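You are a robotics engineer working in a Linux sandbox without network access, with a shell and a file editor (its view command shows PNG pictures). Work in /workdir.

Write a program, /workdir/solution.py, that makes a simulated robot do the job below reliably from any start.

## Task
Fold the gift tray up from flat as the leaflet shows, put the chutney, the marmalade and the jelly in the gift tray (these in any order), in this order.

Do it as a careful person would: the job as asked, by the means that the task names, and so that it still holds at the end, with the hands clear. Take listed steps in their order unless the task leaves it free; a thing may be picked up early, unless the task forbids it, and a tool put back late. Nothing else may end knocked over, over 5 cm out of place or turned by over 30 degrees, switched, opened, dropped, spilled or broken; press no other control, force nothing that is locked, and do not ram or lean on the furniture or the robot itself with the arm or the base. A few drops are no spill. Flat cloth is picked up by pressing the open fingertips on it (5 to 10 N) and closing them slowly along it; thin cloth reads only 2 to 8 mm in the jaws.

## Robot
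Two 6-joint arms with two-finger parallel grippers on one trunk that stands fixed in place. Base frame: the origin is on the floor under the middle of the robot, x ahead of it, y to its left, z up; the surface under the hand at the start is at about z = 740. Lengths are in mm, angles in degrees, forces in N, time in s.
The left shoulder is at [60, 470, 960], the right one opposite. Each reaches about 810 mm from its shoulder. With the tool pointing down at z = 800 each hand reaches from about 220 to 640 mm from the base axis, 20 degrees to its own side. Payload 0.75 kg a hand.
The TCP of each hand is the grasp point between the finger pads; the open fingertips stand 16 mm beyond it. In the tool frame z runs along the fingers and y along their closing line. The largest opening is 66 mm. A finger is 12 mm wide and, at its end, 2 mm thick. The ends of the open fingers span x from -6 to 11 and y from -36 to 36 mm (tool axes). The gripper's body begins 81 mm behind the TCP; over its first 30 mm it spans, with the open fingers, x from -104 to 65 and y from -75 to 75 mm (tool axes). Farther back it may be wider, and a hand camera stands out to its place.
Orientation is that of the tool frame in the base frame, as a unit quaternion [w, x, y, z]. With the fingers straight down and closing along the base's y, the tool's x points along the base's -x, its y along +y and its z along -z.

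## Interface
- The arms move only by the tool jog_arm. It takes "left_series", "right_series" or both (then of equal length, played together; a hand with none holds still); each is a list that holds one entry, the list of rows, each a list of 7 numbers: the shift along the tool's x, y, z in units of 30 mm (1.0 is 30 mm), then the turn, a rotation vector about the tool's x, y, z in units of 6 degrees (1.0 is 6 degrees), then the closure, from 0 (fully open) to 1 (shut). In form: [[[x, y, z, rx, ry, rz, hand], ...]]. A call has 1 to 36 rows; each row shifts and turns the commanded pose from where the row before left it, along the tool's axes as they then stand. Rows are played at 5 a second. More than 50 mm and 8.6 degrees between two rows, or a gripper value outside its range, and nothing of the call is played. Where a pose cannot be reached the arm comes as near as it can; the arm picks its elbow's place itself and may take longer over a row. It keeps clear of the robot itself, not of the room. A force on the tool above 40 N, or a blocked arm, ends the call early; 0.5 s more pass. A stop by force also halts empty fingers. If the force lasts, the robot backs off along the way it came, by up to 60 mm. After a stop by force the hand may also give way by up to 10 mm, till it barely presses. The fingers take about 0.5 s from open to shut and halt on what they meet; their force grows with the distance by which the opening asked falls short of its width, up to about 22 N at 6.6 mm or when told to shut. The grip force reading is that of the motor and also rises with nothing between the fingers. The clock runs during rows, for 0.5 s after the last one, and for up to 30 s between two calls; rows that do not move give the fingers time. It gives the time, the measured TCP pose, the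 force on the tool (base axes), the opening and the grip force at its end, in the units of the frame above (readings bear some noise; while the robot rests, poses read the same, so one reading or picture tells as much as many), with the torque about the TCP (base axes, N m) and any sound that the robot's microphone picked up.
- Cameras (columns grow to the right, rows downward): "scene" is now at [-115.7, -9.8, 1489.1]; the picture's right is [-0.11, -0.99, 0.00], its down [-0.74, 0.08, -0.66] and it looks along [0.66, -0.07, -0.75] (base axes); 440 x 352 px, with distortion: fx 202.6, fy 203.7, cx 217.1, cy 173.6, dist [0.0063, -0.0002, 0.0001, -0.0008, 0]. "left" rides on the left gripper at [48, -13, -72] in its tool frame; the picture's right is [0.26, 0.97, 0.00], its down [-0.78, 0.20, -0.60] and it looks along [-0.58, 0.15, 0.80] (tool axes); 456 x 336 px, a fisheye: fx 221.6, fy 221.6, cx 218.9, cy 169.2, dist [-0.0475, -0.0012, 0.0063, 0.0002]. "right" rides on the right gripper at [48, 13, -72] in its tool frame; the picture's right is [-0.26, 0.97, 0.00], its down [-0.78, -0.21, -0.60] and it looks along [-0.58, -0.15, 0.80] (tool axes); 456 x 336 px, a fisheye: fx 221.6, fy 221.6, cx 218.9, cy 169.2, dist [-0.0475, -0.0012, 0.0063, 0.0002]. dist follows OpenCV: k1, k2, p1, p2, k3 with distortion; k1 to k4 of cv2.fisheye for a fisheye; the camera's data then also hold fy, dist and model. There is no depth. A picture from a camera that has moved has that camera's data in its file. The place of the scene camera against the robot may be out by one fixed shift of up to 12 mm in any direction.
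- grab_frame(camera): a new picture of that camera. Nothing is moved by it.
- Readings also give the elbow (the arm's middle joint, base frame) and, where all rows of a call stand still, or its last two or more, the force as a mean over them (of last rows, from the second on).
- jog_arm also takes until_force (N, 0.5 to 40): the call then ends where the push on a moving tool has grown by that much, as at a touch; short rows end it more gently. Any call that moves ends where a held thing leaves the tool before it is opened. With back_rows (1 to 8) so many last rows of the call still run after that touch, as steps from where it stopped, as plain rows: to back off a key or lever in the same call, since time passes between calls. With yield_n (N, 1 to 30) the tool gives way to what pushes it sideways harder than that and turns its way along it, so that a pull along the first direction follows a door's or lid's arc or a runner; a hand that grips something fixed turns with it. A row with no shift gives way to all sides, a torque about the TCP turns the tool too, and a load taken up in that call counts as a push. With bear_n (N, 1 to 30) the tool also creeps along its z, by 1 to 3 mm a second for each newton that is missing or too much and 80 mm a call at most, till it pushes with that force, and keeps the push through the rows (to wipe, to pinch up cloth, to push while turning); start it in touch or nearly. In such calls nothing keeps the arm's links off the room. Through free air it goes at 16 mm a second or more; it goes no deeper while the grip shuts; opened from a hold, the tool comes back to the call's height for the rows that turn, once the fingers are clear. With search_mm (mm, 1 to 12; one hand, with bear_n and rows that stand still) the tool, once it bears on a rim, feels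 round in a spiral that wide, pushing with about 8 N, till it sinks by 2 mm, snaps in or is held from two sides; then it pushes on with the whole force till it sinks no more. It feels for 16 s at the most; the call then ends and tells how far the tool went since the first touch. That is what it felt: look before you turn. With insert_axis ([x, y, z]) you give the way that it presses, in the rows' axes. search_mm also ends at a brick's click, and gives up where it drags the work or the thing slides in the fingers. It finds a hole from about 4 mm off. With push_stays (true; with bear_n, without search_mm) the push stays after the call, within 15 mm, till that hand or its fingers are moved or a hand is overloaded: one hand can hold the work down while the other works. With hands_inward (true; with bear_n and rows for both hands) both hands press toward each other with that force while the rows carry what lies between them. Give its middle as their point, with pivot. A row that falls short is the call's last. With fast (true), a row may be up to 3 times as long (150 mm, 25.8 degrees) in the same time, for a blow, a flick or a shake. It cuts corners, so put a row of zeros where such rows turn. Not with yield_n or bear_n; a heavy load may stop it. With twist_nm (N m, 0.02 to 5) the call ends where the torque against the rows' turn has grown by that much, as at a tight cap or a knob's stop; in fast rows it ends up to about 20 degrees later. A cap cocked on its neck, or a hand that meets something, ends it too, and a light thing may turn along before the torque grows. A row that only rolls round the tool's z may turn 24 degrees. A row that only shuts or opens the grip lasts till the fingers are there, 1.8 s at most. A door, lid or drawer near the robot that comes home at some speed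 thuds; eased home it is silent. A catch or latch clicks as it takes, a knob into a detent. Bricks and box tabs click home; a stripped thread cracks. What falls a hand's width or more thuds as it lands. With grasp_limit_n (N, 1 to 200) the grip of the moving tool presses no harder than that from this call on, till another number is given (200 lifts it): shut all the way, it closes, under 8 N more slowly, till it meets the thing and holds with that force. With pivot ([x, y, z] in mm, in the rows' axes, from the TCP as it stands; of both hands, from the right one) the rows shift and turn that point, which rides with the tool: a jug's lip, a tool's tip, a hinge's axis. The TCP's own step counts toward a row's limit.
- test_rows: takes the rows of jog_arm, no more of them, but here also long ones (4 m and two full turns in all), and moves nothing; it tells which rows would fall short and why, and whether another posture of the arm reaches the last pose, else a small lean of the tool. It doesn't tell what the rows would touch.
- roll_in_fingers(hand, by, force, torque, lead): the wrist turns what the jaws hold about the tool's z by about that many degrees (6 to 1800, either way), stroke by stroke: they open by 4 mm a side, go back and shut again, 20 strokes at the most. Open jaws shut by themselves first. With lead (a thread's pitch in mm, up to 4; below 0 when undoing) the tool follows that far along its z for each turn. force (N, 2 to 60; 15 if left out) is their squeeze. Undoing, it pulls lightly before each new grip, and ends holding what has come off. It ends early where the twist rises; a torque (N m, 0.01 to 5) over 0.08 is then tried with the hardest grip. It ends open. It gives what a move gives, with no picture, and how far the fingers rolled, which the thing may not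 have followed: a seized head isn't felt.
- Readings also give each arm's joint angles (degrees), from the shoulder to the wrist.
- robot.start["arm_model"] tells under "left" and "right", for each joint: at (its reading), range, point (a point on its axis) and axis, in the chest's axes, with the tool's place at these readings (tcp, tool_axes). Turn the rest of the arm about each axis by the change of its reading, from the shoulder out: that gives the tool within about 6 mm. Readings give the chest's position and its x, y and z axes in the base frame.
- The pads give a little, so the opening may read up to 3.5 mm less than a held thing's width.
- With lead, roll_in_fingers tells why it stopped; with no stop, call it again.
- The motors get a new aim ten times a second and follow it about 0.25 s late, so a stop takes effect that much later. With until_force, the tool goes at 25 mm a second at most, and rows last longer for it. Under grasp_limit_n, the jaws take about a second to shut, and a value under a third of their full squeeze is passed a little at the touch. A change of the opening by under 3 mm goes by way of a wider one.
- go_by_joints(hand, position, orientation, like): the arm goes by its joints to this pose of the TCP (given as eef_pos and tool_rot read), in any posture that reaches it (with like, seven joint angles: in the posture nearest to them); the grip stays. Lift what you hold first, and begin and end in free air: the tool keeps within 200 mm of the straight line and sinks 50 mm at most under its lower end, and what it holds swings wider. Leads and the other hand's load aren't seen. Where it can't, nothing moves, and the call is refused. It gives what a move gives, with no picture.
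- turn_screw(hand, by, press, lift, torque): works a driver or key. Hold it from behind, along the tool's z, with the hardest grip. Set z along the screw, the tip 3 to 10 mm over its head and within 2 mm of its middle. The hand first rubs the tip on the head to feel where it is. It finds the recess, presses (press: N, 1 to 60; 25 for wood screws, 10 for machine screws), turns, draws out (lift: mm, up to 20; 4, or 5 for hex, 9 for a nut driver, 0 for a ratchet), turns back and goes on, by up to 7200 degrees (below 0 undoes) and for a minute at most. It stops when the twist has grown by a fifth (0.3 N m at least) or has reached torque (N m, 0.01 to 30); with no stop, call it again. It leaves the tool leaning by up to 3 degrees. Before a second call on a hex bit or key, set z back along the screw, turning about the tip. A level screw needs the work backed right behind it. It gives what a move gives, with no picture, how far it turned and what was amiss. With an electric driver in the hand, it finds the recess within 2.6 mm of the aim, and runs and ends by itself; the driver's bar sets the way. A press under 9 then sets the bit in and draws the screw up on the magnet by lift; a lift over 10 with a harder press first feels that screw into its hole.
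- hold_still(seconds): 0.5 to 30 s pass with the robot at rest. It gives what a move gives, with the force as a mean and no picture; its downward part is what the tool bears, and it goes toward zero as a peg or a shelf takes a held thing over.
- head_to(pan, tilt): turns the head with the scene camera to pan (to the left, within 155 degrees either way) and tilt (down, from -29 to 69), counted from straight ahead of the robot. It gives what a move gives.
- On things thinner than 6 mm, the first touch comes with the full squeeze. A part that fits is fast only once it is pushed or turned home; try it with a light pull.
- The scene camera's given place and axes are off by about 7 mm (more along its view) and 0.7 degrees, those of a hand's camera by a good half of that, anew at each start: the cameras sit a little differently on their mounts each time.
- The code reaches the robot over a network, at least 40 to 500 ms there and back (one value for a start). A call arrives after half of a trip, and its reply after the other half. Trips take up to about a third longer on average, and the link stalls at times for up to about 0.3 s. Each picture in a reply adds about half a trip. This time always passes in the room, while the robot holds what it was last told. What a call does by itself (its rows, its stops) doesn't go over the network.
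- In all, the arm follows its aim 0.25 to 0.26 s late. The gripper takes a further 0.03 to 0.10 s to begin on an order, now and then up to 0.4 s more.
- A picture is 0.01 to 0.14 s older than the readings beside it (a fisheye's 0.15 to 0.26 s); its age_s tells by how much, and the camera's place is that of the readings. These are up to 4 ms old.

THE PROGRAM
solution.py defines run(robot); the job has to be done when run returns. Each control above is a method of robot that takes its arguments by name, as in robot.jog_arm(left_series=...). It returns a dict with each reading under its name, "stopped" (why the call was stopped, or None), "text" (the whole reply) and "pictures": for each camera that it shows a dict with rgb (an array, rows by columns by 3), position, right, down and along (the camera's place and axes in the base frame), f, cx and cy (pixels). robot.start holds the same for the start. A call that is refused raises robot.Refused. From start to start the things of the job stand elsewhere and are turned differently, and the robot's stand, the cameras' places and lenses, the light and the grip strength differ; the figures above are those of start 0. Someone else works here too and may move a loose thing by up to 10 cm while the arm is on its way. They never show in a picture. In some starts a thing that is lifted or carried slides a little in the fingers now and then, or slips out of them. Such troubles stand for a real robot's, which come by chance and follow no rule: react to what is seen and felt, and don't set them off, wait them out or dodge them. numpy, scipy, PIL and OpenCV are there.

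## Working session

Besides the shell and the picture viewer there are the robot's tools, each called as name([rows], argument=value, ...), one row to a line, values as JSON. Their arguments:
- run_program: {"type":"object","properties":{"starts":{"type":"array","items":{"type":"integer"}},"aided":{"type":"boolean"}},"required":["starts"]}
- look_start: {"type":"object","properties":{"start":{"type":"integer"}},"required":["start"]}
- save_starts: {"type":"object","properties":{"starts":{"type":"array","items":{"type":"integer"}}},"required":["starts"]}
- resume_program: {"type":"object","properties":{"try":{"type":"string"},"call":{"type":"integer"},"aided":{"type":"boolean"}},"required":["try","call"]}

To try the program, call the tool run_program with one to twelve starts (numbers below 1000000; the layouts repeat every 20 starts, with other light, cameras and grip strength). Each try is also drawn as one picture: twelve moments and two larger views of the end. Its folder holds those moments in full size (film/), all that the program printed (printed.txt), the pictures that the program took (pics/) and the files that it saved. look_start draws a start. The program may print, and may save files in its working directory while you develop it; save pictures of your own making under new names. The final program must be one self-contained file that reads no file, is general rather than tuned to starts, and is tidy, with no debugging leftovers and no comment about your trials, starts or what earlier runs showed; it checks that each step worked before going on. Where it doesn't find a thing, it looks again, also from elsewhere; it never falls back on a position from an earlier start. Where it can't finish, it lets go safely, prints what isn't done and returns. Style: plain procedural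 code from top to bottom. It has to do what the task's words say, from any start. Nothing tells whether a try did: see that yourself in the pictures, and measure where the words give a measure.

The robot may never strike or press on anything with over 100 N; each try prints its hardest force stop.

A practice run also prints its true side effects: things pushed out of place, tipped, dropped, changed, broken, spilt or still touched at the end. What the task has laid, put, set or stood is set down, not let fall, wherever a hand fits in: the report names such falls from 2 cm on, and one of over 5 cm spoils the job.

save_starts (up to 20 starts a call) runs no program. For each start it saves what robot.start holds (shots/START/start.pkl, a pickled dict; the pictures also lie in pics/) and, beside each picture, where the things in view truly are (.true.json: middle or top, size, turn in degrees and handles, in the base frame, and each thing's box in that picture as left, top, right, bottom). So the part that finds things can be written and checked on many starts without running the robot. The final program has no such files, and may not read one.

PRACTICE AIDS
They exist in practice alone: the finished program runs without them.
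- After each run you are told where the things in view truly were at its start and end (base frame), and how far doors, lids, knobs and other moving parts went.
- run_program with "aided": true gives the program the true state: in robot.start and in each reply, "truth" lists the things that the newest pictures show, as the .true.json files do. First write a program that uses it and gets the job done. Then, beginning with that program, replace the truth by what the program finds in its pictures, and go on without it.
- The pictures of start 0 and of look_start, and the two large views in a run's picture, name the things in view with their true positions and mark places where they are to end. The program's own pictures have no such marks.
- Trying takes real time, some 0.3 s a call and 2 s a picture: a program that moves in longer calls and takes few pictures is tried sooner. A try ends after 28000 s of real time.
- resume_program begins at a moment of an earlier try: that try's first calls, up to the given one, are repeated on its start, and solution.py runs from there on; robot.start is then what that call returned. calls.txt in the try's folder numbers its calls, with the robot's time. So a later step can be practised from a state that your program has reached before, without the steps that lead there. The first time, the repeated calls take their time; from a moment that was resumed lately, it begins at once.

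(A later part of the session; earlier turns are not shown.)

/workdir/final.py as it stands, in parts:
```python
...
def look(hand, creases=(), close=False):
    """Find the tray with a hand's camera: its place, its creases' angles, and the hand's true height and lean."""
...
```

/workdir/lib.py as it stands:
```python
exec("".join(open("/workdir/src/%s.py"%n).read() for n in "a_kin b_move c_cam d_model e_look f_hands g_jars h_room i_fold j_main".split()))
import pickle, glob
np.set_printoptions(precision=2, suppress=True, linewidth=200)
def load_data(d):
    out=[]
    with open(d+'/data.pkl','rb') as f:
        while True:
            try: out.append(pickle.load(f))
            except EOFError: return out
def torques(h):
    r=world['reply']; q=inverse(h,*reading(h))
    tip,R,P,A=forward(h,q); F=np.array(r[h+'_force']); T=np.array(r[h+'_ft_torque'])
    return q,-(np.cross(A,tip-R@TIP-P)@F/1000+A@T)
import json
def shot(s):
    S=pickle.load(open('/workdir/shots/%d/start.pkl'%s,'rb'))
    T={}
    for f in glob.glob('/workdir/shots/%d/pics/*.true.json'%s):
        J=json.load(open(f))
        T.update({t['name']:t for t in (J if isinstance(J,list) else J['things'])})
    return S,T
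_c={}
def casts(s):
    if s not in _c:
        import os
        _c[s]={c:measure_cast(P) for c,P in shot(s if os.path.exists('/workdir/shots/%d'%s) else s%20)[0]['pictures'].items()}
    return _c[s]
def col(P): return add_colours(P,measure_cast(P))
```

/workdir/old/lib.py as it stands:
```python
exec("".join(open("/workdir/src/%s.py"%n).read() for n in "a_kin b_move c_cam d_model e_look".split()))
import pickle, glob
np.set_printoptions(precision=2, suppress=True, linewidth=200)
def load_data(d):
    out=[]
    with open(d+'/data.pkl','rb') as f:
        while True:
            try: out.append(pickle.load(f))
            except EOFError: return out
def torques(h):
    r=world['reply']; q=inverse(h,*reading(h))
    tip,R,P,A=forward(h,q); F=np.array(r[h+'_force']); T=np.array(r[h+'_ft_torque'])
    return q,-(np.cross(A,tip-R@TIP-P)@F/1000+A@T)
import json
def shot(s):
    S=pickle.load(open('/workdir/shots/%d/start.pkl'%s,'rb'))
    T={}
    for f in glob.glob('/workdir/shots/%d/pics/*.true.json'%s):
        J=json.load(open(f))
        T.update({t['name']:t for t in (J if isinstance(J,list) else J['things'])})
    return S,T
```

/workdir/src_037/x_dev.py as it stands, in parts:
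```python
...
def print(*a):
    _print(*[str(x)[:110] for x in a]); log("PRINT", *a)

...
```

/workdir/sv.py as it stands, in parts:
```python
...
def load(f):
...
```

```bash
cd /workdir && cat src/c_cam.py src/d_model.py
```

```text
def camera_of(picture):
    axes = np.array([picture["right"], picture["down"], picture["along"]], float).T
    return np.array(picture["position"], float), Rotation.from_matrix(axes).as_matrix()


def to_pixels(picture, points):
    """Pixels of points given in the camera's axes."""
    k = picture["dist"]
    x, y, z = np.moveaxis(points, -1, 0)
    if picture["model"] == "fisheye":
        r = np.maximum(np.hypot(x, y), 1e-9)
        t = np.minimum(np.arctan2(r, z), 1.9)
        scale = t * (1 + k[0] * t ** 2 + k[1] * t ** 4 + k[2] * t ** 6 + k[3] * t ** 8) / r
        u, v = x * scale, y * scale
    else:
        x, y = x / np.maximum(z, 1), y / np.maximum(z, 1)
        r2 = np.minimum(x * x + y * y, 6)
        scale = 1 + k[0] * r2 + k[1] * r2 ** 2 + k[4] * r2 ** 3
        u = x * scale + 2 * k[2] * x * y + k[3] * (r2 + 2 * x * x)
        v = y * scale + 2 * k[3] * x * y + k[2] * (r2 + 2 * y * y)
    return np.stack([picture["f"] * u + picture["cx"], picture["fy"] * v + picture["cy"]], -1)


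def project(picture, camera, points):
    return to_pixels(picture, (np.asarray(points, float) - camera[0]) @ camera[1])


def rays(picture, pixels):
    """Unit rays of pixels, in the camera's axes."""
    K = np.array([[picture["f"], 0, picture["cx"]], [0, picture["fy"], picture["cy"]], [0, 0, 1]], float)
    undistort = cv2.fisheye.undistortPoints if picture["model"] == "fisheye" else cv2.undistortPoints
    flat = undistort(np.array(pixels, float).reshape(-1, 1, 2), K, np.array(picture["dist"], float)).reshape(-1, 2)
    d = np.c_[flat, np.ones(len(flat))]
    return d / np.linalg.norm(d, axis=1, keepdims=True)


def sample(image, pixels):
    pixels = np.asarray(pixels, np.float32)
    flat = pixels if pixels.ndim == 3 else pixels[None]
    values = cv2.remap(image, flat[..., 0], flat[..., 1], cv2.INTER_LINEAR)
    return values if pixels.ndim == 3 else values[0]


# The tray's axes: x across it, away from the robot; y along it, to the left; z up from the table.
HALF_WIDTH, HALF_LENGTH, EAR_CREASE = 59.0, 120.8, 117.3
WALL, RIM, INNER, CARD = 45.0, 6.8, 43.0, 3.0
WOOD = (0.2, -0.27)
END = ("outer", "rim", "inner")
CREASES = ([("wall", sx) for sx in SIGNS] + [("ear", sx, sy) for sx in SIGNS for sy in SIGNS]
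           + [(name, sy) for sy in SIGNS for name in END])
SHAPES = {"floor": [(-59, -120.8), (59, -120.8), (59, 120.8), (-59, 120.8)],
          "wall": [(0, -117.3), (45, -117.3), (45, 117.3), (0, 117.3)],
          "ear": [(0, 3), (48, 3), (51.5, 6.5), (51.5, 26), (29, 41.5), (0, 43.5)],
          "outer": [(0, -60.5), (45, -60.5), (45, 60.5), (0, 60.5)],
          "rim": [(0, -56.7), (6.8, -56.7), (6.8, 56.7), (0, 56.7)],
          "inner": [(0, -56.7), (43, -53.5), (43, -42.5), (45.7, -40.5), (45.7, -21.5), (43, -19.5),
                    (43, 19.5), (45.7, 21.5), (45.7, 40.5), (43, 42.5), (43, 53.5), (0, 56.7)]}
# The angles that a crease is looked for at; an end's three creases go together.
STATES = {"wall": [[a] for a in (0, 8, 16, 26, 38, 50, 62, 74, 85)],
          "outer": [[a, 0, 0] for a in (0, 10, 20, 35)] + [[50, rim, inner] for rim in (8, 30, 54) for inner in (5, 30, 55)] + [[90, 90, 90]]}


def panels(angles):
    """Origin, outward axis and axis along the crease of the floor and of each crease's panel."""
    found = {("floor",): (vec(0, 0, CARD / 2), vec(1, 0, 0), vec(0, 1, 0))}
    a = dict(zip(CREASES, np.radians(angles)))
    for sx in SIGNS:
        c, s = np.cos(a["wall", sx]), np.sin(a["wall", sx])
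        origin, rise, inward = vec(sx * HALF_WIDTH, 0, CARD / 2), vec(sx * c, 0, s), vec(-sx * s, 0, c)
        found["wall", sx] = origin, rise, vec(0, 1, 0)
        for sy in SIGNS:
            out = vec(0, sy, 0) * np.cos(a["ear", sx, sy]) + inward * np.sin(a["ear", sx, sy])
            found["ear", sx, sy] = origin + vec(0, sy * EAR_CREASE, 0), out, rise
    for sy in SIGNS:
        origin, turned = vec(0, sy * HALF_LENGTH, CARD / 2), 0.0
        for name, length in (("outer", WALL), ("rim", RIM), ("inner", INNER)):
            turned += a[name, sy]
            out = vec(0, sy * np.cos(turned), np.sin(turned))
            found[name, sy] = origin, out, vec(1, 0, 0)
            origin = origin + length * out
    return np.array([found[key] for key in [("floor",)] + CREASES])


def edge_marks(spacing, start):
    """Points along the panels' edges: panel number, place on the panel, outward normal, whether the edge is a crease."""
    marks = []
    for number, key in enumerate([("floor",)] + CREASES):
        shape = np.array(SHAPES[key[0]], float)
        for a, b in zip(shape, np.roll(shape, -1, 0)):
            n, d = max(1, int(np.linalg.norm(b - a) / spacing)), unit(b - a)
            crease = {"floor": True, "wall": d[1] < 0.5, "ear": d[1] < -0.99, "inner": d[1] < -0.99}.get(key[0], d[0] == 0)
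            marks += [(number, *(a + (b - a) * (i + start) / n), d[1], -d[0], crease) for i in range(n)]
    return np.array(marks)


MARKS, RINGS = edge_marks(4.5, 0.5), edge_marks(16, 0)


def mark_points(marks, angles):
    frames = panels(angles)[marks[:, 0].astype(int)]
    return frames[:, 0] + marks[:, 1:2] * frames[:, 1] + marks[:, 2:3] * frames[:, 2], frames


def silhouette(picture, camera, angles):
    mask = np.zeros(picture["rgb"].shape[:2], np.uint8)
    pixels = np.round(project(picture, camera, mark_points(RINGS, angles)[0]) * 8).astype(np.int32)
    for number in range(len(CREASES) + 1):
        cv2.fillPoly(mask, [pixels[RINGS[:, 0] == number]], 1, shift=3)
    return mask


def ramp(values, low, high):
    return np.clip((values - low) / (high - low), 0, 1)


def colour_layers(picture):
    """The picture's channels, its brightness, and where it shows the middle of the table, neither dark nor burnt out."""
    r, g, b = cv2.split(cv2.GaussianBlur(picture["rgb"].astype(np.float32), (0, 0), 0.8) + 3)
    light, (place, axes) = r / np.percentile(r, 88), camera_of(picture)
    sights = (rays(picture, np.indices(r.shape)[::-1].transpose(1, 2, 0)) @ axes.T).reshape(*r.shape, 3)
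    ground = place + sights * (TABLE - place[2]) / np.minimum(sights[..., 2:], -0.01)
    return r, g, b, light, (light > 0.6) & (g < 250) & (np.abs(ground[..., 0] - 480) < 200) & (np.abs(ground[..., 1]) < 400)


def measure_cast(picture):
    """How much redder and bluer than it is a camera shows the table's wood."""
    r, g, b, _, plain = colour_layers(picture)
    red, blue = np.log(r / g) - WOOD[0], np.log(b / g) - WOOD[1]
    bluer = np.percentile(np.r_[blue[plain], 0], 20)
    return np.median(np.r_[red[plain & (np.abs(blue - bluer) < 0.05) & (r < 252)], 0]), bluer


def add_colours(picture, cast):
    """Per pixel: brightness, redness and blueness against the wood, and how much it looks like card."""
    r, g, b, light, plain = colour_layers(picture)
    red, blue = np.log(r / g) - cast[0], np.log(b / g) - cast[1]
    wood = plain & (blue < -0.17)
    wood_red, wood_blue = (np.median(red[wood]), np.median(blue[wood])) if wood.sum() > 2000 else WOOD
    full = np.clip(np.median(np.r_[blue[plain & (blue > wood_blue + 0.1)] - wood_blue, 0.25]), 0.15, 0.25)
    pink = np.minimum(ramp(blue - wood_blue, 0, full), np.maximum(ramp(b, 222, 250), ramp(g, 256, 250)))
    pink *= 0.5 + 0.5 * np.maximum(ramp(red, 0.1, 0.15), ramp(r, 240, 252))
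    glare = (pink > 0.25) & (g > 200) & (red < 0.5 * np.median(np.r_[red[(pink > 0.7) & (light > 0.6)], 0]) - 0.03)
    light[glare & (picture["model"] == "fisheye")] = 0.35
    picture.update(light=light, shade=np.log(g + 17), red=(red - wood_red) / (4 * full), blue=(blue - wood_blue) / (4 * full), pink=pink.astype(np.float32),
                   card=np.float32((2 * ramp(pink, 0.35, 0.75) - 1) * (cv2.erode(light, np.ones((3, 3))) > 0.4)))
    return picture


def agreement(picture, camera, angles):
    """Pixels of card that the model covers, less the other pixels that it covers."""
    return float(picture["card"][silhouette(picture, camera, angles) > 0].sum())


def search_place(picture, camera, angles, steps):
    """Slide and spin the camera over the model till they agree best."""
    best = agreement(picture, camera, angles)
    for step in steps:
        for _ in range(6):
            pivot = vec(*np.clip(camera[0][:2], -60, 60), 0)
            tries = [(camera[0] + step * vec(x, y, 0), camera[1]) for x in (-1, 0, 1) for y in (-1, 0, 1) if x or y]
            tries += [(pivot + R @ (camera[0] - pivot), R @ camera[1]) for R in (rot("z", s * step / 2.5) for s in SIGNS)]
            scores = [agreement(picture, other, angles) for other in tries]
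            if max(scores) <= best:
                break
            best, camera = max(scores), tries[np.argmax(scores)]
    return camera


def search_creases(picture, camera, angles, creases):
    """Change a crease's state where another one, with its own best camera place, agrees clearly better."""
    for key in [key for key in creases if key[0] in STATES]:
        first = CREASES.index(key)
        tries = [np.r_[angles[:first], state, angles[first + len(state):]] for state in STATES[key[0]]]
        best = max(((search_place(picture, camera, other, (8, 4, 2)), other) for other in tries), key=lambda pair: agreement(picture, *pair))
        if agreement(picture, *best) > 1.003 * agreement(picture, camera, angles):
            camera, angles = best
    return camera, angles


def measure_ear(picture, camera, angles, key):
    """An ear stands before other card, so its angle is told by the shading at its edges."""
    number = CREASES.index(key)
    marks = MARKS[(MARKS[:, 0] == number + 1) & (MARKS[:, 5] == 0) & (MARKS[:, 2] > 8)]
    edges = np.minimum(cv2.morphologyEx(picture["shade"], cv2.MORPH_GRADIENT, np.ones((5, 5))), 0.4)
    lit = np.float32(cv2.erode(cv2.dilate(picture["light"], np.ones((5, 5))), np.ones((11, 11))) > 0.33)

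    def contrast(a):
        pixels = project(picture, camera, mark_points(marks, np.r_[angles[:number], a, angles[number + 1:]])[0])
        return sample(edges * lit, pixels).sum() / (sample(lit, pixels).sum() + 3) * (1.2 if a > 70 else 1)

    return max((-36, -20, 0, 20, 45, 80, 85, 90), key=contrast)


def outline_matches(picture, camera, angles, reach):
    """Where the card's outline is seen near where the model puts it."""
    points, frames = mark_points(MARKS, angles)
    pixels = project(picture, camera, points)
    along = project(picture, camera, points + 0.5 * (MARKS[:, 3:4] * frames[:, 2] - MARKS[:, 4:5] * frames[:, 1])) - pixels
    normals = along[:, ::-1] * [1, -1] / np.maximum(np.linalg.norm(along, axis=1, keepdims=True), 1e-6)
    outward = project(picture, camera, points + 0.5 * (MARKS[:, 3:4] * frames[:, 1] + MARKS[:, 4:5] * frames[:, 2])) - pixels
    normals *= np.where(np.sum(normals * outward, 1) < 0, -1, 1)[:, None]
    across = np.cross(frames[:, 1], frames[:, 2])
    lifted = project(picture, camera, points + CARD / 2 * across) - pixels
    # A cut edge isn't pink, so there the outline is that of the face turned to the camera.
    face = np.sign(np.where(MARKS[:, 5], np.sum(lifted * normals, 1), np.sum(across * (camera[0] - points), 1)))
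    pixels = pixels + face[:, None] * lifted
    mask = silhouette(picture, camera, angles).astype(np.float32)
    free = np.all([sample(mask, pixels + beyond) < 0.2 for beyond in (2.5 * normals, 5 * normals, 2.5 * normals + 8 * outward)], 0)
    steps = np.arange(-reach - 4, reach + 5)
    lines = pixels[:, None] + steps[None, :, None] * normals[:, None]
    lit = cv2.erode(sample(picture["light"], lines), np.ones((1, 9), np.uint8)) > 0.4
    drop = cv2.filter2D(sample(picture["pink"], lines), -1, vec(0.2, 0.4, 0.4, 0, -0.4, -0.4, -0.2)[None])
    score = np.where(lit & (np.abs(steps) <= reach), drop * (1 - 0.3 * np.abs(steps) / reach), 0)
    best = np.clip(np.argmax(score, 1), 1, len(steps) - 2)
    before, peak, after = [drop[np.arange(len(best)), best + i] for i in (-1, 0, 1)]
    offset = steps[best] + np.clip(0.5 * (after - before) / np.maximum(2 * peak - before - after, 1e-3), -1, 1)
    seen = free & (score.max(1) > 0.25)
    return {"marks": MARKS[seen], "face": face[seen], "normals": normals[seen], "visible": np.sum(seen | free & lit[:, reach + 4]),
            "pixels": (pixels + offset[:, None] * normals)[seen]}


def outline_errors(picture, camera, angles, found):
    points, frames = mark_points(found["marks"], angles)
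    points = points + CARD / 2 * found["face"][:, None] * np.cross(frames[:, 1], frames[:, 2])
    return np.sum((project(picture, camera, points) - found["pixels"]) * found["normals"], 1)


def fit_outline(picture, camera, angles, doubt, reaches):
    """Camera pose (tray axes) and crease angles that lay the model on the picture; doubt: how far each may be off."""
    def unpack(x):
        x = x * doubt
        return (camera[0] + x[:3], from_rotvec(np.radians(x[3:6])) @ camera[1]), angles + x[6:]

    x = np.zeros(len(doubt))
    for reach in reaches:
        found = outline_matches(picture, *unpack(x), reach)
        for _ in range(3):
            error = outline_errors(picture, *unpack(x), found)
            J = np.array([(outline_errors(picture, *unpack(x + 0.01 * e), found) - error) / 0.01 if d else 0 * error
                          for e, d in zip(np.eye(len(x)), doubt)]).T
            weight = 1 / (1 + (error / (0.3 * reach)) ** 2) / (0.3 * reach) ** 2
            x = x - np.linalg.solve(J.T @ (J * weight[:, None]) + np.eye(len(x)), J.T @ (weight * error) + x)
    good = np.sum(np.abs(outline_errors(picture, *unpack(x), found)) < 1.5)
    return {"camera": unpack(x)[0], "angles": unpack(x)[1], "good": good, "share": good / max(found["visible"], 1)}
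```

```bash
cd /workdir && cat src/e_look.py src/g_jars.py
```

```text
JAR_RADIUS, LID_RADIUS, JAR_HEIGHT = 23.5, 22.3, 62.0
JARS = ("chutney", "marmalade", "jelly")
FINGER_EDGE = np.array([[-16.7, 33, -60.2], [-5, 33, 0], [4.9, 32.7, 0], [13.7, 52, -43.2]])


def at(x, y, z):
    """A point given in the tray's axes."""
    return world["origin"] + world["axes"] @ vec(x, y, z)


def facing(spin, lean_x=0.0, lean_y=0.0):
    """Tool axes: spun about the vertical, the body leaning toward the tray's x and y."""
    return world["axes"] @ rot("y", lean_x) @ rot("x", -lean_y) @ rot("z", spin) @ DOWN


def in_tray(point):
    return (point - world["origin"]) @ world["axes"]


def angle(*key):
    return world["angles"][CREASES.index(key)]


def expect(key, *angles):
    first = CREASES.index(key)
    world["angles"][first:first + len(angles)] = angles


def yaw_of(R):
    return np.degrees(np.arctan2(R[1, 0] - R[0, 1], R[0, 0] + R[1, 1]))


def grab(camera):
    return add_colours(world["robot"].grab_frame(camera=camera)["pictures"][camera], world["casts"][camera])


def calibrate_camera(hand, picture):
    """The camera's pose on the gripper, from where the open fingers show in its picture."""
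    tip, R = reading(hand)
    place, axes = camera_of(picture)
    camera = (R.T @ (place - tip), R.T @ axes)
    points, ways = [], []
    for sy in SIGNS:
        edge = FINGER_EDGE * [1, sy, 1]
        for a, b, n in zip(edge, edge[1:], (20, 8, 20)):
            points += [a + (b - a) * (i + 1) / (n + 1) for i in range(n)]
            ways += [sy * unit(b - a)] * n
    points = np.array(points)
    along = project(picture, camera, points + ways) - project(picture, camera, points)
    normals = along[:, ::-1] * [1, -1] / np.linalg.norm(along, axis=1, keepdims=True)
    best = np.zeros(3)
    for step, blur in ((2, 3), (0.6, 1.5), (0.15, 0.8)):
        light = cv2.GaussianBlur(np.clip(picture["light"], 0.25, 0.7), (0, 0), blur)
        shifts = best + step * np.mgrid[-6:7, -6:7, -6:7].reshape(3, -1).T
        pixels = project(picture, camera, points - shifts[:, None])
        contrast = sample(light, pixels + (blur + 0.7) * normals) - sample(light, pixels - (blur + 0.7) * normals)
        best = shifts[np.argmax(contrast.mean(1))]
    arms[hand]["camera"] = (camera[0] + best, camera[1])


def hand_camera(hand):
    tip, R = true_pose(hand)
    return tip + R @ arms[hand]["camera"][0], R @ arms[hand]["camera"][1]


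def hide_jars(picture, camera, feet):
    """Leave the jars out of what the picture tells about the card."""
    ring = [(JAR_RADIUS + 6) * rot("z", a)[0] + z * UP for a in range(0, 360, 20) for z in (0, JAR_HEIGHT + 4)]
    for foot in feet:
        seen = (foot + ring - camera[0]) @ camera[1]
        if seen[:, 2].min() > 0:
            hull = cv2.convexHull(to_pixels(picture, seen).astype(np.int32))
            for layer in ("light", "card"):
                cv2.fillConvexPoly(picture[layer], hull, 0)


def look(hand, creases=(), close=False):
    """Find the tray with a hand's camera: its place, its creases' angles, and the hand's true height and lean."""
    arm, picture = arms[hand], grab(hand)
    if not close:
        height, *lean = np.median(arm["errors"], 0)
        correct(hand, height * UP, from_rotvec(lean))
    place, axes = hand_camera(hand)
    hide_jars(picture, (place, axes), world["jars"].values())
    camera, angles = (in_tray(place), world["axes"].T @ axes), world["angles"]
    known = 1 / min(len(arm["errors"]) ** 2, 10)
    doubt = vec(4, 4, 1, 0.2, 0.2, 0.5) if close else vec(10, 10, 10 * known, 3 * known, 3 * known, 3)

    def fit_from(camera, start):
        loose = [0 if key[0] != "wall" and a > 70 else 12 if key in creases else 0 if abs(a) < 3 else 1.5 for key, a in zip(CREASES, start)]
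        fit = fit_outline(picture, camera, start, np.r_[doubt, loose], (20, 12, 8, 5, 3, 3)[close:])
        return {**fit, "merit": fit["good"] * fit["share"] ** 2 * (1 if start is angles else 0.85)}

    guesses = [(camera, angles)]
    if not close:
        guesses.append((search_place(picture, camera, angles, (16, 8, 4, 2)), angles))
    if creases:
        guesses.append(search_creases(picture, *guesses[-1], 2 * creases))
    fit = max((fit_from(*guess) for guess in guesses), key=lambda fit: fit["merit"])
    if fit["good"] < 30 or fit["share"] < 0.6:
        raise Trouble(f"the {hand} camera doesn't make out the tray")
    R = fit["camera"][1] @ arm["camera"][1].T
    tip = fit["camera"][0] - R @ arm["camera"][0]
    read_tip, read_R = reading(hand)
    if "yaw" in world and len(arm["spins"]) < 7:
        arm["spins"].append(np.clip(world["yaw"] - yaw_of(read_R @ R.T), -7, 7))
    axes = rot("z", yaw_of(read_R @ R.T) + np.median(arm["spins"] or [0]))
    shift, twist = (TABLE + tip[2] - read_tip[2]) * UP, axes @ R @ read_R.T
    world.update(origin=read_tip + shift - axes @ tip, axes=axes, angles=fit["angles"])
    for key in creases:
        if key[0] == "ear":
            expect(key, measure_ear(picture, fit["camera"], fit["angles"], key))
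    arm["errors"] = [np.r_[shift[2], to_rotvec(twist)]] + [error for error in arm["errors"] if error.any()]
    correct(hand, shift, twist)
    return fit


def from_above(picture, camera, image, xs, ys, z):
    """A layer of the picture, laid on a level plane: rows by x, columns by y."""
    grid = np.stack(np.meshgrid(xs, ys, [z], indexing="ij"), -1)[:, :, 0]
    return sample(image, project(picture, camera, grid))


def find_tray(picture):
    """The tray's origin and axes in a picture of the scene camera, or None."""
    place, axes = camera_of(picture)
    xs, ys = np.arange(200, 760, 4.0), np.arange(-560, 560, 4.0)
    card = cv2.morphologyEx((from_above(picture, (place, axes), picture["card"], xs, ys, TABLE) > 0).astype(np.uint8), cv2.MORPH_OPEN, np.ones((5, 5)))
    _, labels, stats, _ = cv2.connectedComponentsWithStats(card)
    guesses = [(world["origin"], world["axes"])] if "origin" in world else []
    for label in 1 + np.argsort(-stats[1:, cv2.CC_STAT_AREA])[:3]:
        i, j = np.nonzero(labels == label)
        along = np.linalg.eigh(np.cov(i, j))[1][:, 1]
        guesses.append((vec(xs[i].mean(), ys[j].mean(), TABLE), rot("z", np.degrees(np.arctan2(along[1], along[0])) % 180 - 90)))
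    if not guesses:
        return None
    camera = max((search_place(picture, ((place - origin) @ R, R.T @ axes), world["angles"], (16, 8, 4)) for origin, R in guesses),
                 key=lambda camera: agreement(picture, camera, world["angles"]))
    camera = fit_outline(picture, camera, world["angles"], np.r_[40, 40, 6, 0.5, 0.5, 4, np.zeros(len(CREASES))], (5, 3, 3))["camera"]
    mask = silhouette(picture, camera, world["angles"])
    core, ring = cv2.erode(mask, np.ones((3, 3))) > 0, cv2.dilate(mask, np.ones((11, 11))) > mask
    if core.sum() < 700 or np.mean(picture["card"][core] > 0) - np.mean(picture["card"][ring] > 0) < 0.5:
        return None
    sights = (vec([0, 100, 0], [0, -100, 0]) - camera[0]) @ camera[1] @ axes.T
    left, right = place + sights * (TABLE - place[2]) / sights[:, 2:]
    return (left + right) / 2, rot("z", np.degrees(np.arctan2(right[0] - left[0], left[1] - right[1])))


def find_table_edge(picture):
    """How far ahead the table begins: the first dark line on the way from the tray to the robot."""
    xs = np.arange(world["origin"][0], 190, -2.0)
    light = from_above(picture, camera_of(picture), picture["light"], xs, np.arange(-280, 280, 8.0), TABLE) + 0.02
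    fall = np.median(light[6:] / light[:-6], axis=1)
    first = np.argmax(np.r_[fall[:-1] < 0.85, True])
    return xs[first + np.argmin(fall[first:first + 6]) + 3]


def lid_colour(picture, name):
    red, blue = picture["red"], picture["blue"]
    depth, steps, hue = {"chutney": (red, (0.22, 0.37, 0.55), ramp(blue, 0.0, 0.12) * ramp(blue - 0.4 * red, 0.32, 0.2)),
                         "marmalade": (red - 0.3 * blue, (0.07, 0.2, 0.32), ramp(blue, 0.14, 0.06) * ramp(red + 0.6 * blue, 0.55, 0.42)),
                         "jelly": (blue - 0.25 * picture["light"], (0.12, 0.21, 0.33), ramp(blue - red, 0.03, 0.15) * ramp(red, -0.1, 0.0))}[name]
    return (np.interp(depth, steps, (0, 0.6, 1)) * hue * ramp(picture["light"], 0.2, 0.3)).astype(np.float32)


def find_lid(picture, camera, name, xs, ys):
    """Where on a grid a disc of the lid's colour stands out most, its last known place being favoured, and how well."""
    colour = from_above(picture, camera, lid_colour(picture, name), xs, ys, TABLE + JAR_HEIGHT)
    n = int(45 / (xs[1] - xs[0]))
    x, y = np.mgrid[-n:n + 1, -n:n + 1] * (xs[1] - xs[0])
    spots = [np.hypot(x, y) < LID_RADIUS] + [np.hypot(x - 37 * np.cos(a), y - 37 * np.sin(a)) < 8 for a in np.arange(12) * np.pi / 6]
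    disc, *ring = [cv2.filter2D(colour, -1, spot / spot.sum()) for spot in spots]
    score = disc - np.maximum(np.mean(ring, 0), np.minimum(ring[:6], ring[6:]).max(0))
    last = world["jars"].get(name, 0 * UP)
    i, j = np.unravel_index(np.argmax(score + 0.12 * (np.hypot(xs[:, None] - last[0], ys - last[1]) < 50)), score.shape)
    return vec(xs[i], ys[j], TABLE), score[i, j]


def fit_lid(picture, camera, foot):
    """Lay the lid's rim on the picture's colour edges; gives the jar's foot and the share of the rim that is seen."""
    image = np.log(cv2.GaussianBlur(picture["rgb"].astype(np.float32), (0, 0), 0.9) + 20)
    ways = np.array([rot("z", a)[0] for a in range(0, 360, 8)])
    weight = np.where(ways @ (camera[0] - foot) < JAR_RADIUS, 1, 0.3)
    for step, blur in ((2.0, 2.0), (0.6, 1.2)):
        feet = foot + step * np.mgrid[-6:7, -6:7, -3:4].reshape(3, -1).T
        inside, outside = [sample(image, project(picture, camera, feet[:, None] + JAR_HEIGHT * UP + (LID_RADIUS + s * blur) * ways)) for s in SIGNS]
        contrast = np.linalg.norm(inside - outside, axis=2)
        best = np.argmax(np.sqrt(np.minimum(contrast, 0.8)) @ weight)
        foot = feet[best]
    return foot, (contrast[best] > 0.1) @ weight / weight.sum()


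def look_at_jar(hand, name):
    """Find a jar with a hand's camera; gives how far it is from where it was thought to be."""
    picture, camera, near = grab(hand), hand_camera(hand), world["jars"][name]
    foot, score = find_lid(picture, camera, name, near[0] + np.arange(-120, 121, 2.0), near[1] + np.arange(-120, 121, 2.0))
    foot, share = fit_lid(picture, camera, foot)
    if score < 0.15 or share < 0.5:
        raise Trouble(f"the {hand} camera doesn't see the {name}")
    world["jars"][name] = vec(foot[0], foot[1], TABLE)
    correct(hand, arms[hand]["shift"] + (TABLE - foot[2]) * UP, arms[hand]["twist"])
    return np.linalg.norm(world["jars"][name] - near)


def find_jars(picture):
    feet, camera = {}, camera_of(picture)
    for name in ("jelly", "chutney", "marmalade"):
        foot, score = find_lid(picture, camera, name, np.arange(world["edge"] - 15, 760, 3.0), np.arange(-620, 620, 3.0))
        if score > 0.35:
            feet[name] = foot + 7 * unit((foot - camera[0]) * [1, 1, 0])
            hide_jars(picture, camera, [feet[name]])
    return feet


def survey():
    """Find the tray and the jars with the scene camera, turning the head if one is missing."""
    for head in (None, (0, 52), (25, 48), (-25, 48)):
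        if head:
            note(world["robot"].head_to(pan=head[0], tilt=head[1]))
        picture = grab("scene")
        origin, axes = find_tray(picture) or (None, None)
        if origin is None:
            continue
        if "origin" not in world or np.linalg.norm(origin - world["origin"]) > 35 or abs(yaw_of(axes.T @ world["axes"])) > 8:
            world.update(origin=origin, axes=axes)
        world.setdefault("edge", find_table_edge(picture))
        feet = find_jars(picture)
        if len(feet) == len(JARS):
            world.update(view=picture, yaw=yaw_of(axes), jars={name: foot + world["origin"] - origin for name, foot in feet.items()})
            return
    raise Trouble("the tray or a jar is not to be seen")


def grip_point(foot, R):
    return foot + 46 * UP + 12 * R[:, 2]


def others(name):
    return [foot for other, foot in world["jars"].items() if other != name]


def apart(a, b):
    return np.linalg.norm((a - b)[:2])


def wall_distance(point):
    """How far a point is from the line of the tray's walls, seen from above; below zero inside."""
    beyond = np.abs(in_tray(point)[:2]) - [61, 116]
    return np.linalg.norm(np.maximum(beyond, 0)) + min(beyond.max(), 0)


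def walls_up():
    return max(angle("wall", sx) for sx in SIGNS) > 30


def best_grip(hand, name, foot, lean):
    """Cost and tool axes of the best spin for holding a jar here: in reach, the fingers and the camera clear."""
    x, y, _ = foot - shoulder(hand)
    grips = []
    for spin in range(-75, 76, 15):
        R = rot("z", np.degrees(np.arctan2(y, x)) + spin) @ rot("y", -lean) @ DOWN
        fingers = [foot + 38 * s * R[:, 1] for s in SIGNS]
        low_parts = fingers + [grip_point(foot, R) + R @ vec(55, 0, -90)] * (lean > 25)
        gaps = [apart(part, other) - JAR_RADIUS - 12 for part in low_parts for other in others(name)]
        gaps += [abs(wall_distance(finger)) - 8 for finger in fingers if walls_up()]
        roll, pitch = inverse(hand, grip_point(foot, R), R)[3:5]
        spare = min(spare_reach(hand, grip_point(foot, R), R), pitch - 8, 105 - abs(roll))
        grips.append((abs(spin) / 10 + 2 * max(0, 15 - min(gaps)) + max(0, 35 - spare) / 5 + 1000 * (spare < 10), R))
    return min(grips, key=lambda grip: grip[0])


def plan_carry(name, spot):
    """The hand, and its axes at the jar and at the spot, for moving a jar upright; None if out of reach."""
    plans = []
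    for hand in HANDS:
        for lean in range(0, 50, 5):
            (cost, R), (spot_cost, spot_R) = [best_grip(hand, name, foot, lean) for foot in (world["jars"][name], spot)]
            plans.append((cost + spot_cost + abs(lean - 15) / 5, hand, R, spot_R))
    cost, *plan = min(plans, key=lambda plan: plan[0])
    return plan if cost < 1000 else None


def check_grip(hand, name):
    if not 38 < width(hand) < 53:
        raise Trouble(f"the {name} is not in the {hand} hand")


def pick_up(hand, name, R):
    move(hand, *route(hand, grip_point(world["jars"][name], R) + 55 * UP, R))
    look_at_jar(hand, name)
    for _ in range(4):
        tip = grip_point(world["jars"][name], R)
        if spare_reach(hand, tip, R) < 3:
            raise Trouble(f"the {name} has been moved")
        move(hand, to(tip + 42 * UP, step=15), to(rows=2))
        settle(hand, within=2)
        if look_at_jar(hand, name) < 6:
            break
    tip = grip_point(world["jars"][name], R)
    move(hand, to(tip + 36 * UP, rows=2), to(tip, step=8), to())
    jaws(hand, 0)
    check_grip(hand, name)


def carry(hand, name, spot, R):
    """Carry the held jar to over a spot, no higher than what is in its way calls for."""
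    tip, start_R = arms[hand]["goal"]
    start = tip - grip_point(0, start_R)
    parts = np.linspace(0, 1, 2 + int(apart(start, spot) / 18))
    feet = [(start + t * (spot - start)) * [1, 1, 0] + TABLE * UP for t in parts]
    turns = [start_R @ from_rotvec(t * to_rotvec(start_R.T @ R)) for t in parts]
    heights = []
    for foot, turn in zip(feet, turns):
        near_jar = any(apart(foot + s * turn[:, 1], other) < 57 for s in (-24, 0, 24) for other in others(name))
        near_wall = walls_up() and wall_distance(foot) < (50 if len(world["seated"]) == 2 else 150)
        heights.append(max(26, 68 * near_wall, 85 * near_jar))
    heights = [max(h - 1.2 * apart(foot, other) for h, other in zip(heights, feet)) for foot in feet]
    move(hand, *[to(grip_point(foot + h * UP, turn), turn, step=22) for foot, turn, h in zip(feet, turns, heights)], to(rows=2))
    check_grip(hand, name)
    world["jars"][name] = feet[-1] + heights[-1] * UP


def set_down(hand, name, spot):
    """Lower the held jar till it is felt to stand, and let it go; tells whether the spot was free."""
    tip, R = arms[hand]["goal"]
    down = grip_point(spot, R)
    move(hand, to(vec(down[0], down[1], tip[2]), step=12), to(down + 22 * UP, step=8))
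    if true_pose(hand)[0][2] > down[2] + 36:
        move(hand, to(tip, step=12))
        return False
    step = np.clip(apart(spot, shoulder(hand)) ** 2 / 35000, 3.5, 8)
    halts = 0
    for height in np.arange(22 - step, -17, -step):
        before = true_pose(hand)[0][2]
        move(hand, to(down + height * UP, step=4))
        check_grip(hand, name)
        halts += before - true_pose(hand)[0][2] < 0.55 * step
        if halts > (true_pose(hand)[0][2] > down[2] + 12):
            break
    rest_at(hand, vec(down[0], down[1], true_pose(hand)[0][2]))
    move(hand, to(), to(gap=66, rows=3), to(rows=2), to(down + 48 * UP, step=12), to(rows=2))
    world["jars"][name] = vec(spot[0], spot[1], TABLE)
    return True


def move_jar(name, spot, into_tray=False):
    """Stand a jar on a spot, or else back where it stood."""
    plan = plan_carry(name, spot)
    if not plan:
        raise Trouble(f"the {name} is out of reach")
    hand, R, spot_R = plan
    slot = in_tray(spot)
    pick_up(hand, name, R)
    home = world["jars"][name]
    carry(hand, name, spot, spot_R)
    try:
        for _ in range(3 * into_tray):
            look(hand)
            spot = at(*slot)
            if apart(spot, world["jars"][name]) < 20:
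                break
            carry(hand, name, spot, spot_R)
        stands = set_down(hand, name, spot)
    except Trouble:
        check_grip(hand, name)
        take_stock(hand)
        stands = False
    if not stands:
        carry(hand, name, home, R)
        set_down(hand, name, home)
        raise Trouble(f"the {name} found no place to stand")
    look_at_jar(hand, name)


def is_packed(name):
    return wall_distance(world["jars"][name]) < -12


def pack(name, y):
    """Stand a jar in the tray, at this place along it or as near as the other jars allow."""
    def merit(spot):
        return 5 * min([56] + [apart(spot, other) for other in others(name)]) - apart(spot, at(0, y, 0))

    if not is_packed(name):
        move_jar(name, max((at(across, along, CARD) for across in (0, -16, 16) for along in range(-72, 73, 6)), key=merit), into_tray=True)
    return is_packed(name)
```

```bash
cd /workdir && ls runs | tail -14; cat lg.sh; sh lg.sh 040_start123 "== put the jelly" 70 150
```

```text
037_start4
037_start8
040_start105
040_start106
040_start107
040_start110
040_start112
040_start113
040_start115
040_start118
040_start123
040_start137
040_start16
040_start2
# sh lg.sh RUN_startS "from-regex" nlines
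awk "/$2/,0" runs/$1/log.txt | grep -v "look_round\|survey\|hover:\|hold:\|touch:\|take_stock\|let_go\|inspect:\|finger_bes" | cut -c1-${4:-130} | head -$3
== put the jelly in call 317 t=797
#320 pick_up:1 r[165 -413 91] e[0 -1 1] w66 | 
  jar 74 r jelly moved 32.3 err [ 2. -2.] dz-0.7
#322 pick_up:7 r[196 -425 80] e[2 -1 3] w66 | 
#323 settle:10 r[195 -424 75] e[0 -1 -1] w66 | 
  jar 75 r jelly moved 1.5 err [ 1. -3.] dz0.1
#325 pick_up:12 r[194 -425 35] e[-1 0 0] w66 | 
#326 pick_up:13 r[194 -425 34] e[-1 0 0] w42 | 
#327 carry:13 r[-1 -63 100] e[-2 0 -2] w42 | jel[385 -61 833 2] 
  look 76 right FAILED
#330 carry:13 r[193 -426 59] e[-1 -1 -2] w42 | jel[621 -389 798 0] 
#331 set_down:4 r[192 -425 54] e[-2 -1 -2] w42 | jel[620 -389 793 0] 
#332 set_down:12 r[192 -425 44] e[-2 -1 -4] w42 | jel[620 -389 783 0] 
#333 set_down:12 r[193 -426 38] e[-2 -1 -2] w42 | jel[620 -389 777 0] 
#334 set_down:12 r[193 -425 32] e[-1 -1 -1] w42 | jel[621 -389 771 0] 
#335 set_down:12 r[195 -426 32] e[1 -1 7] w42 | 
#336 set_down:18 r[196 -426 85] e[1 -2 2] w66 | 
PRINT put the jelly in: the jelly found no place to stand
#345 pick_up:1 r[164 -413 88] e[-1 -1 -1] w66 | 
  jar 78 r jelly moved 35.5 err [ 3. -3.] dz0.6
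#347 pick_up:7 r[199 -425 77] e[1 0 0] w66 | 
  jar 79 r jelly moved 1.5 err [ 2. -4.] dz0.6
#349 pick_up:12 r[196 -425 33] e[0 0 -2] w66 | 
#350 pick_up:13 r[196 -425 32] e[0 0 -2] w42 | 
#351 carry:13 r[1 -62 100] e[0 1 -2] w42 | jel[386 -62 835 3] 
  look 80 right FAILED
#354 carry:13 r[196 -428 59] e[0 -2 -1] w42 | jel[623 -391 802 1] 
#355 set_down:4 r[195 -428 54] e[-1 -2 -2] w42 | jel[622 -391 796 0] 
#356 set_down:12 r[195 -428 45] e[-2 -2 -3] w42 | jel[622 -391 788 1] 
#357 set_down:12 r[195 -427 38] e[-2 -2 -3] w42 | jel[622 -391 780 0] 
#358 set_down:12 r[195 -427 30] e[-1 -2 -3] w42 | jel[622 -391 772 0] 
#359 set_down:12 r[196 -427 28] e[0 -2 4] w42 | 
#360 set_down:18 r[198 -427 85] e[2 -2 2] w66 | 
PRINT put the jelly in: the jelly found no place to stand
#369 pick_up:1 r[166 -415 87] e[-1 0 -2] w66 | 
  jar 82 r jelly moved 33.0 err [ 4. -3.] dz0.8
#371 pick_up:7 r[199 -427 77] e[1 0 0] w66 | 
  jar 83 r jelly moved 2.9 err [ 1. -4.] dz-0.0
#373 pick_up:12 r[195 -427 33] e[0 1 -1] w66 | 
#374 pick_up:13 r[195 -427 32] e[0 0 -2] w42 | 
#375 carry:13 r[-1 -62 100] e[-2 1 -2] w42 | jel[385 -61 835 3] 
  look 84 r 41 0.77 err[-2  0  1] dz-3.2 tw [-4.2 -0.1] 
#377 set_down:4 r[-1 -65 56] e[-2 -2 -4] w42 | jel[387 -62 794 3] 
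#378 set_down:12 r[-2 -64 48] e[-2 -2 -4] w42 | jel[387 -62 786 2] 
#379 set_down:12 r[-1 -64 39] e[-2 -1 -4] w42 | jel[387 -61 778 3] 
#380 set_down:12 r[-1 -63 36] e[-1 0 1] w42 | jel[387 -60 774 2] 
#381 set_down:18 r[2 -63 88] e[2 0 2] w66 | 
  jar 85 r jelly moved 2.1 err [1. 1.] dz-6.6
== put the chutney in call 382 t=914
#387 pick_up:1 l[-70 303 89] e[-1 0 0] w66 | 
  jar 88 l chutney moved 19.0 err [ 2. -2.] dz5.3
#389 pick_up:7 l[-49 304 76] e[1 0 0] w66 | 
  jar 89 l chutney moved 0.3 err [ 2. -2.] dz4.5
#391 pick_up:12 l[-50 305 34] e[0 1 0] w66 | 
#392 pick_up:13 l[-50 305 33] e[0 1 -1] w42 | chu[296 307 771 1] 
#393 carry:13 l[0 66 119] e[0 0 0] w42 | chu[376 76 858 1] 
  look 90 l 86 0.97 err[-1 -3  0] dz3.9 tw [-0.4  2.1] 
#395 set_down:4 l[1 66 59] e[1 0 0] w42 | chu[379 73 798 1] 
#396 set_down:12 l[0 66 51] e[0 0 0] w42 | chu[378 73 791 1] 
#397 set_down:12 l[0 67 43] e[0 1 -1] w42 | chu[378 74 783 1] 
#398 set_down:12 l[0 67 36] e[0 1 0] w42 | chu[378 73 776 1] 
#399 set_down:12 l[0 66 34] e[0 0 5] w42 | 
#400 set_down:18 l[-1 66 85] e[-1 0 0] w66 | 
  jar 91 l chutney moved 1.0 err [-1. -4.] dz1.7
PRINT The tray is folded and holds the three jars.
END t=950 N=87 F=86 nr=90 nl=90 fr=90 fl=90 Ro=89 Rr=90 Ri=89 Lo=89 Lr=88 Li=91
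```

```bash
cd /workdir && grep -n "PRINT\|^==\|!!" runs/040_start105/log.txt | cut -c1-170 | head -40
```

```text
3:== loosen the far wall call 2 t=2
27:PRINT loosen the far wall: the marmalade has been moved
91:== loosen the near wall call 84 t=173
114:== raise the far wall call 104 t=231
137:== raise the near wall call 124 t=284
160:== fold the left ears in call 144 t=335
196:== fold the right ears in call 178 t=425
217:== loosen the left end call 197 t=493
227:== roll the left end in call 206 t=523
246:#223 roll_end:33 l[1 118 15] e[1 0 3] w9 | Lr=81 Li=100 !! ['heard: click, click']
251:== seat the left end call 227 t=587
263:== loosen the right end call 238 t=610
273:== roll the right end in call 247 t=640
290:#262 roll_end:31 r[-3 -115 24] e[-3 3 -2] w13 | Rr=70 Ri=108 !! ['stopped in row 7 (right hand): the held thing left the tool; the commanded pose is now the measured 
294:#266 roll_end:33 r[1 -116 15] e[1 2 3] w9 | Rr=82 Ri=99 !! ['heard: click, click']
299:== seat the right end call 270 t=705
308:== put the marmalade in call 278 t=726
328:== put the jelly in call 297 t=761
346:== put the chutney in call 314 t=791
368:PRINT The tray is folded and holds the three jars.
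```

```bash
cd /workdir && sed -n 1,45p runs/040_start105/log.txt | cut -c1-150; cat sv.py; python3 sv.py 3 1 040:123:76,80,84
```

```text
#1 take_stock:6 | @[503 22 11] chu[574 400 771 0] mar[320 33 771 0] jel[353 -216 771 0] 
#2 take_stock:6 | 
== loosen the far wall call 2 t=2
#3 look_round:1 | 
  survey 1 err[5 5 1] edge 281 [2 6] [2 4] [4 4] 
#5 pick_up:1 r[-196 -202 87] e[-1 1 -2] w66 | 
  jar 2 r jelly moved 15.2 err [  5. -11.] dz3.8
#7 pick_up:7 r[-199 -218 74] e[-2 0 -2] w66 | 
#8 settle:10 r[-196 -218 77] e[2 0 1] w66 | 
#9 settle:10 r[-198 -219 77] e[0 0 1] w66 | 
  jar 3 r jelly moved 2.4 err [  3. -10.] dz5.0
#11 pick_up:12 r[-202 -217 33] e[-3 0 -1] w66 | 
#12 pick_up:13 r[-202 -217 33] e[-3 0 -1] w42 | 
#13 carry:13 r[-216 -321 60] e[-1 0 0] w42 | jel[364 -324 798 0] 
#14 set_down:4 r[-218 -321 53] e[-4 -1 -3] w42 | jel[362 -325 790 1] 
#15 set_down:12 r[-217 -321 50] e[-3 -1 -3] w42 | 
#16 set_down:12 r[-217 -321 46] e[-2 -1 -3] w42 | jel[363 -325 784 1] 
#17 set_down:12 r[-217 -321 44] e[-3 -1 -2] w42 | jel[363 -325 781 1] 
#18 set_down:12 r[-217 -321 40] e[-3 -1 -2] w42 | jel[363 -325 777 1] 
#19 set_down:12 r[-218 -321 36] e[-3 -1 -2] w42 | jel[363 -326 774 1] 
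#20 set_down:12 r[-217 -321 34] e[-3 -1 -1] w42 | jel[362 -326 771 1] 
#21 set_down:12 r[-217 -321 34] e[-3 -1 2] w42 | 
#22 set_down:18 r[-213 -320 85] e[1 0 3] w66 | 
  jar 4 r jelly moved 4.9 err [ 2. -8.] dz7.2
#24 pick_up:1 l[-182 46 89] e[-2 -2 0] w66 | mar[339 -29 771 0] 
  jar 5 l marmalade moved 62.1 err [1. 7.] dz7.8
PRINT loosen the far wall: the marmalade has been moved
#26 take_stock:6 l[-183 46 96] e[0 0 0] w66 | 
#27 let_go:5 l[-183 46 97] e[0 0 0] w66 | 
#28 take_stock:6 r[-211 -320 89] e[1 1 0] w66 | 
#29 let_go:5 r[-211 -320 89] e[1 1 0] w66 | 
#30 let_go:7 l[-182 45 105] e[0 -2 0] w66 | 
#31 let_go:7 r[-210 -319 108] e[2 1 3] w66 | 
#32 look_round:1 l[-123 438 221] e[-1 2 1] w66 r[-294 -407 224] e[1 -2 4] w66 | 
  survey 6 err[5 5 1] edge 281 [5 6] [1 5] [3 5] 
#34 pick_up:1 r[-175 -15 88] e[-2 -1 -2] w66 | 
  jar 7 r marmalade moved 17.1 err [  9. -10.] dz7.8
#36 pick_up:7 r[-167 -31 78] e[1 0 2] w66 | 
  jar 8 r marmalade moved 4.1 err [  5. -10.] dz6.4
#38 pick_up:12 r[-172 -30 34] e[0 0 0] w66 | 
#39 pick_up:13 r[-173 -30 33] e[-1 1 -1] w42 | 
#40 carry:13 r[-70 -306 59] e[1 -3 -1] w42 | mar[499 -284 796 1] 
#41 set_down:4 r[-72 -306 54] e[-1 -3 -2] w42 | mar[498 -285 790 1] 
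#42 set_down:12 r[-73 -306 47] e[-2 -3 -3] w42 | mar[497 -285 784 1] 
#43 set_down:12 r[-73 -306 40] e[-2 -3 -3] w42 | mar[498 -285 777 1] 
from lib import *
import sys,os
def load(f):
    S=pickle.load(open(f,'rb')); world.clear(); world.update(S['world']); arms.clear(); arms.update(S['arms'])
    for h in HANDS: arms[h].setdefault('errors',[np.r_[arms[h]['shift'][2],to_rotvec(arms[h]['twist'])]]*4)
    if 'casts' not in world: world['casts']=casts(int(f.split('start')[1].split('/')[0]))
    for h in HANDS: arms[h].setdefault('spins',[])
    if os.environ.get('TRUE'): world['angles']=S['A'].copy()
    class R:
        def grab_frame(self,camera): return {'pictures':{camera:dict(S['pic'])}}
    world['robot']=R(); return S
def draw(f,scale=1):
    S=load(f); h=S['cam']; P=S['pic']; im=cv2.resize(P['rgb'][...,::-1],None,fx=scale,fy=scale,interpolation=cv2.INTER_CUBIC); txt=''
    def poly(px,c): cv2.polylines(im,[np.round(((px+.5)*scale-.5)*8).astype('i4')],True,c,1,cv2.LINE_AA,3)
    if not os.environ.get('RAW'):
      try:
        if h=='scene': cam=camera_of(P)
        elif isinstance(S['args'],str):
            look_at_jar(h,S['args']); cam=hand_camera(h)
            for z in (0,62): poly(project(P,cam,[world['jars'][S['args']]+z*UP+JAR_RADIUS*rot('z',a)[0] for a in range(0,360,10)]),(0,255,0))
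        else:
            F=look(h,*S['args']); txt='%d %.2f'%(F['good'],F['share'])
            px=project(P,F['camera'],mark_points(RINGS,F['angles'])[0])
            for n in range(13): poly(px[RINGS[:,0]==n],(0,160,0))
      except Trouble as t: txt='FAIL'
    if h!='scene': im=im[::-1,::-1].copy()
    cv2.putText(im,f.split('_')[1][5:-5]+' '+f[-7:-4]+h[0]+' '+txt,(4,14),0,0.5,(255,255,0),1)
    return im
if __name__=='__main__':
    # sv.py cols scale run:start:n,n,n ...
    cols,scale=int(sys.argv[1]),float(sys.argv[2]); ims=[]
    for a in sys.argv[3:]:
        r,s,ns=a.split(':')
        ims+=[cv2.resize(draw('runs/%03d_start%s/snap_%03d.pkl'%(int(r),s,int(n)),scale),(int(456*scale),int(336*scale))) for n in ns.split(',')]
    while len(ims)%cols: ims.append(ims[0]*0)
    cv2.imwrite('v/a.png',np.vstack([np.hstack(ims[i:i+cols]) for i in range(0,len(ims),cols)]))
```

View /workdir/v/a.png

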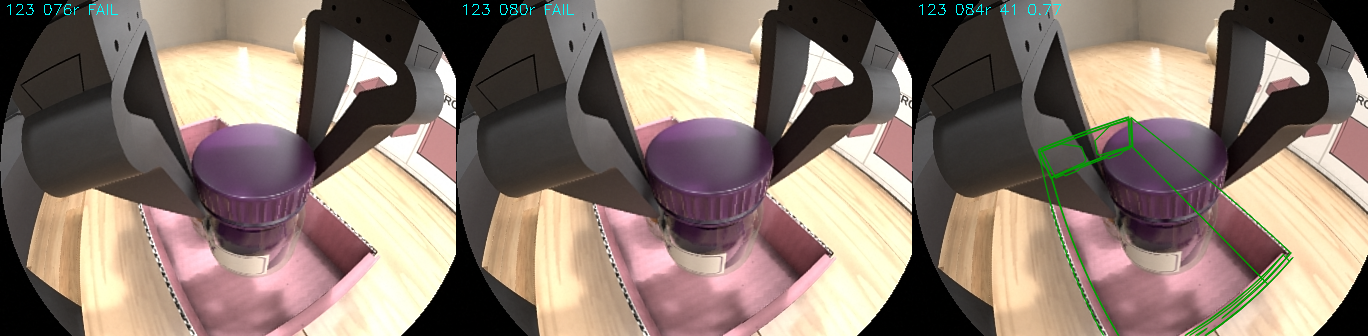

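```bash
cd /workdir && cat lib.py | head -30; cat t16.py; cat > t18.py <<'E'
from sv import *
import final
import sys
for n in (76,80,84):
    S=load('runs/040_start123/snap_%03d.pkl'%n)
    old=final.fit_outline
    def fo(*a):
        f=old(*a); print(n,f['good'],round(f['share'],2),f['camera'][0].round()); return f
    final.fit_outline=fo
    try: look(S['cam'],*S['args'])
    except Trouble as t: print(t)
    final.fit_outline=old
E
python3 t18.py; grep -h -A1 "carry:13" runs/040_*/log.txt | grep "  look" | awk '{print $3,$4,$5}' | sort -k2 -n | head -40 | tr '\n' ';'
```

```text
exec("".join(open("/workdir/src/%s.py"%n).read() for n in "a_kin b_move c_cam d_model e_look f_hands g_jars h_room i_fold j_main".split()))
import pickle, glob
np.set_printoptions(precision=2, suppress=True, linewidth=200)
def load_data(d):
    out=[]
    with open(d+'/data.pkl','rb') as f:
        while True:
            try: out.append(pickle.load(f))
            except EOFError: return out
def torques(h):
    r=world['reply']; q=inverse(h,*reading(h))
    tip,R,P,A=forward(h,q); F=np.array(r[h+'_force']); T=np.array(r[h+'_ft_torque'])
    return q,-(np.cross(A,tip-R@TIP-P)@F/1000+A@T)
import json
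def shot(s):
    S=pickle.load(open('/workdir/shots/%d/start.pkl'%s,'rb'))
    T={}
    for f in glob.glob('/workdir/shots/%d/pics/*.true.json'%s):
        J=json.load(open(f))
        T.update({t['name']:t for t in (J if isinstance(J,list) else J['things'])})
    return S,T
_c={}
def casts(s):
    if s not in _c:
        import os
        _c[s]={c:measure_cast(P) for c,P in shot(s if os.path.exists('/workdir/shots/%d'%s) else s%20)[0]['pictures'].items()}
    return _c[s]
def col(P): return add_colours(P,measure_cast(P))
# regression: looks now vs logged
import sys,glob
from sv import *
for run in sys.argv[1:]:
    old={int(l.split()[1]):l.split() for l in open('runs/%s/log.txt'%run) if l.startswith('  look')}; D=[]
    for f in sorted(glob.glob('runs/%s/snap_*.pkl'%run)):
        S=load(f); h=S['cam']; n=int(f[-7:-4])
        if n not in old: continue
        try: F=look(h,*S['args'])
        except Trouble: print(run,n,'FAIL',old[n][:6]); continue
        if old[n][3]=='FAILED': print(run,n,'now ok'); continue
        D.append([F['good']-int(old[n][3]),F['share']-float(old[n][4]),F['share']])
        if D[-1][1]<-.08: print(run,n,F['good'],F['share'],old[n][3:5])
    print(run,np.mean(D,0),np.min(D,0))
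the right camera doesn't make out the tray
the right camera doesn't make out the tray
right FAILED ;right FAILED ;r 36 0.97;r 38 0.95;r 41 0.77;r 55 1.00;l 57 1.00;r 59 0.98;r 59 1.00;r 68 0.99;r 69 0.99;r 71 1.00;r 72 0.97;r 73 0.99;l 76 1.00;l 77 0.99;r 77 0.99;r 77 1.00;l 79 0.98;r 79 0.99;r 80 1.00;l 81 0.99;r 81 0.99;r 81 1.00;l 86 0.97;l 87 1.00;l 89 0.99;r 91 0.94;l 97 1.00;
```

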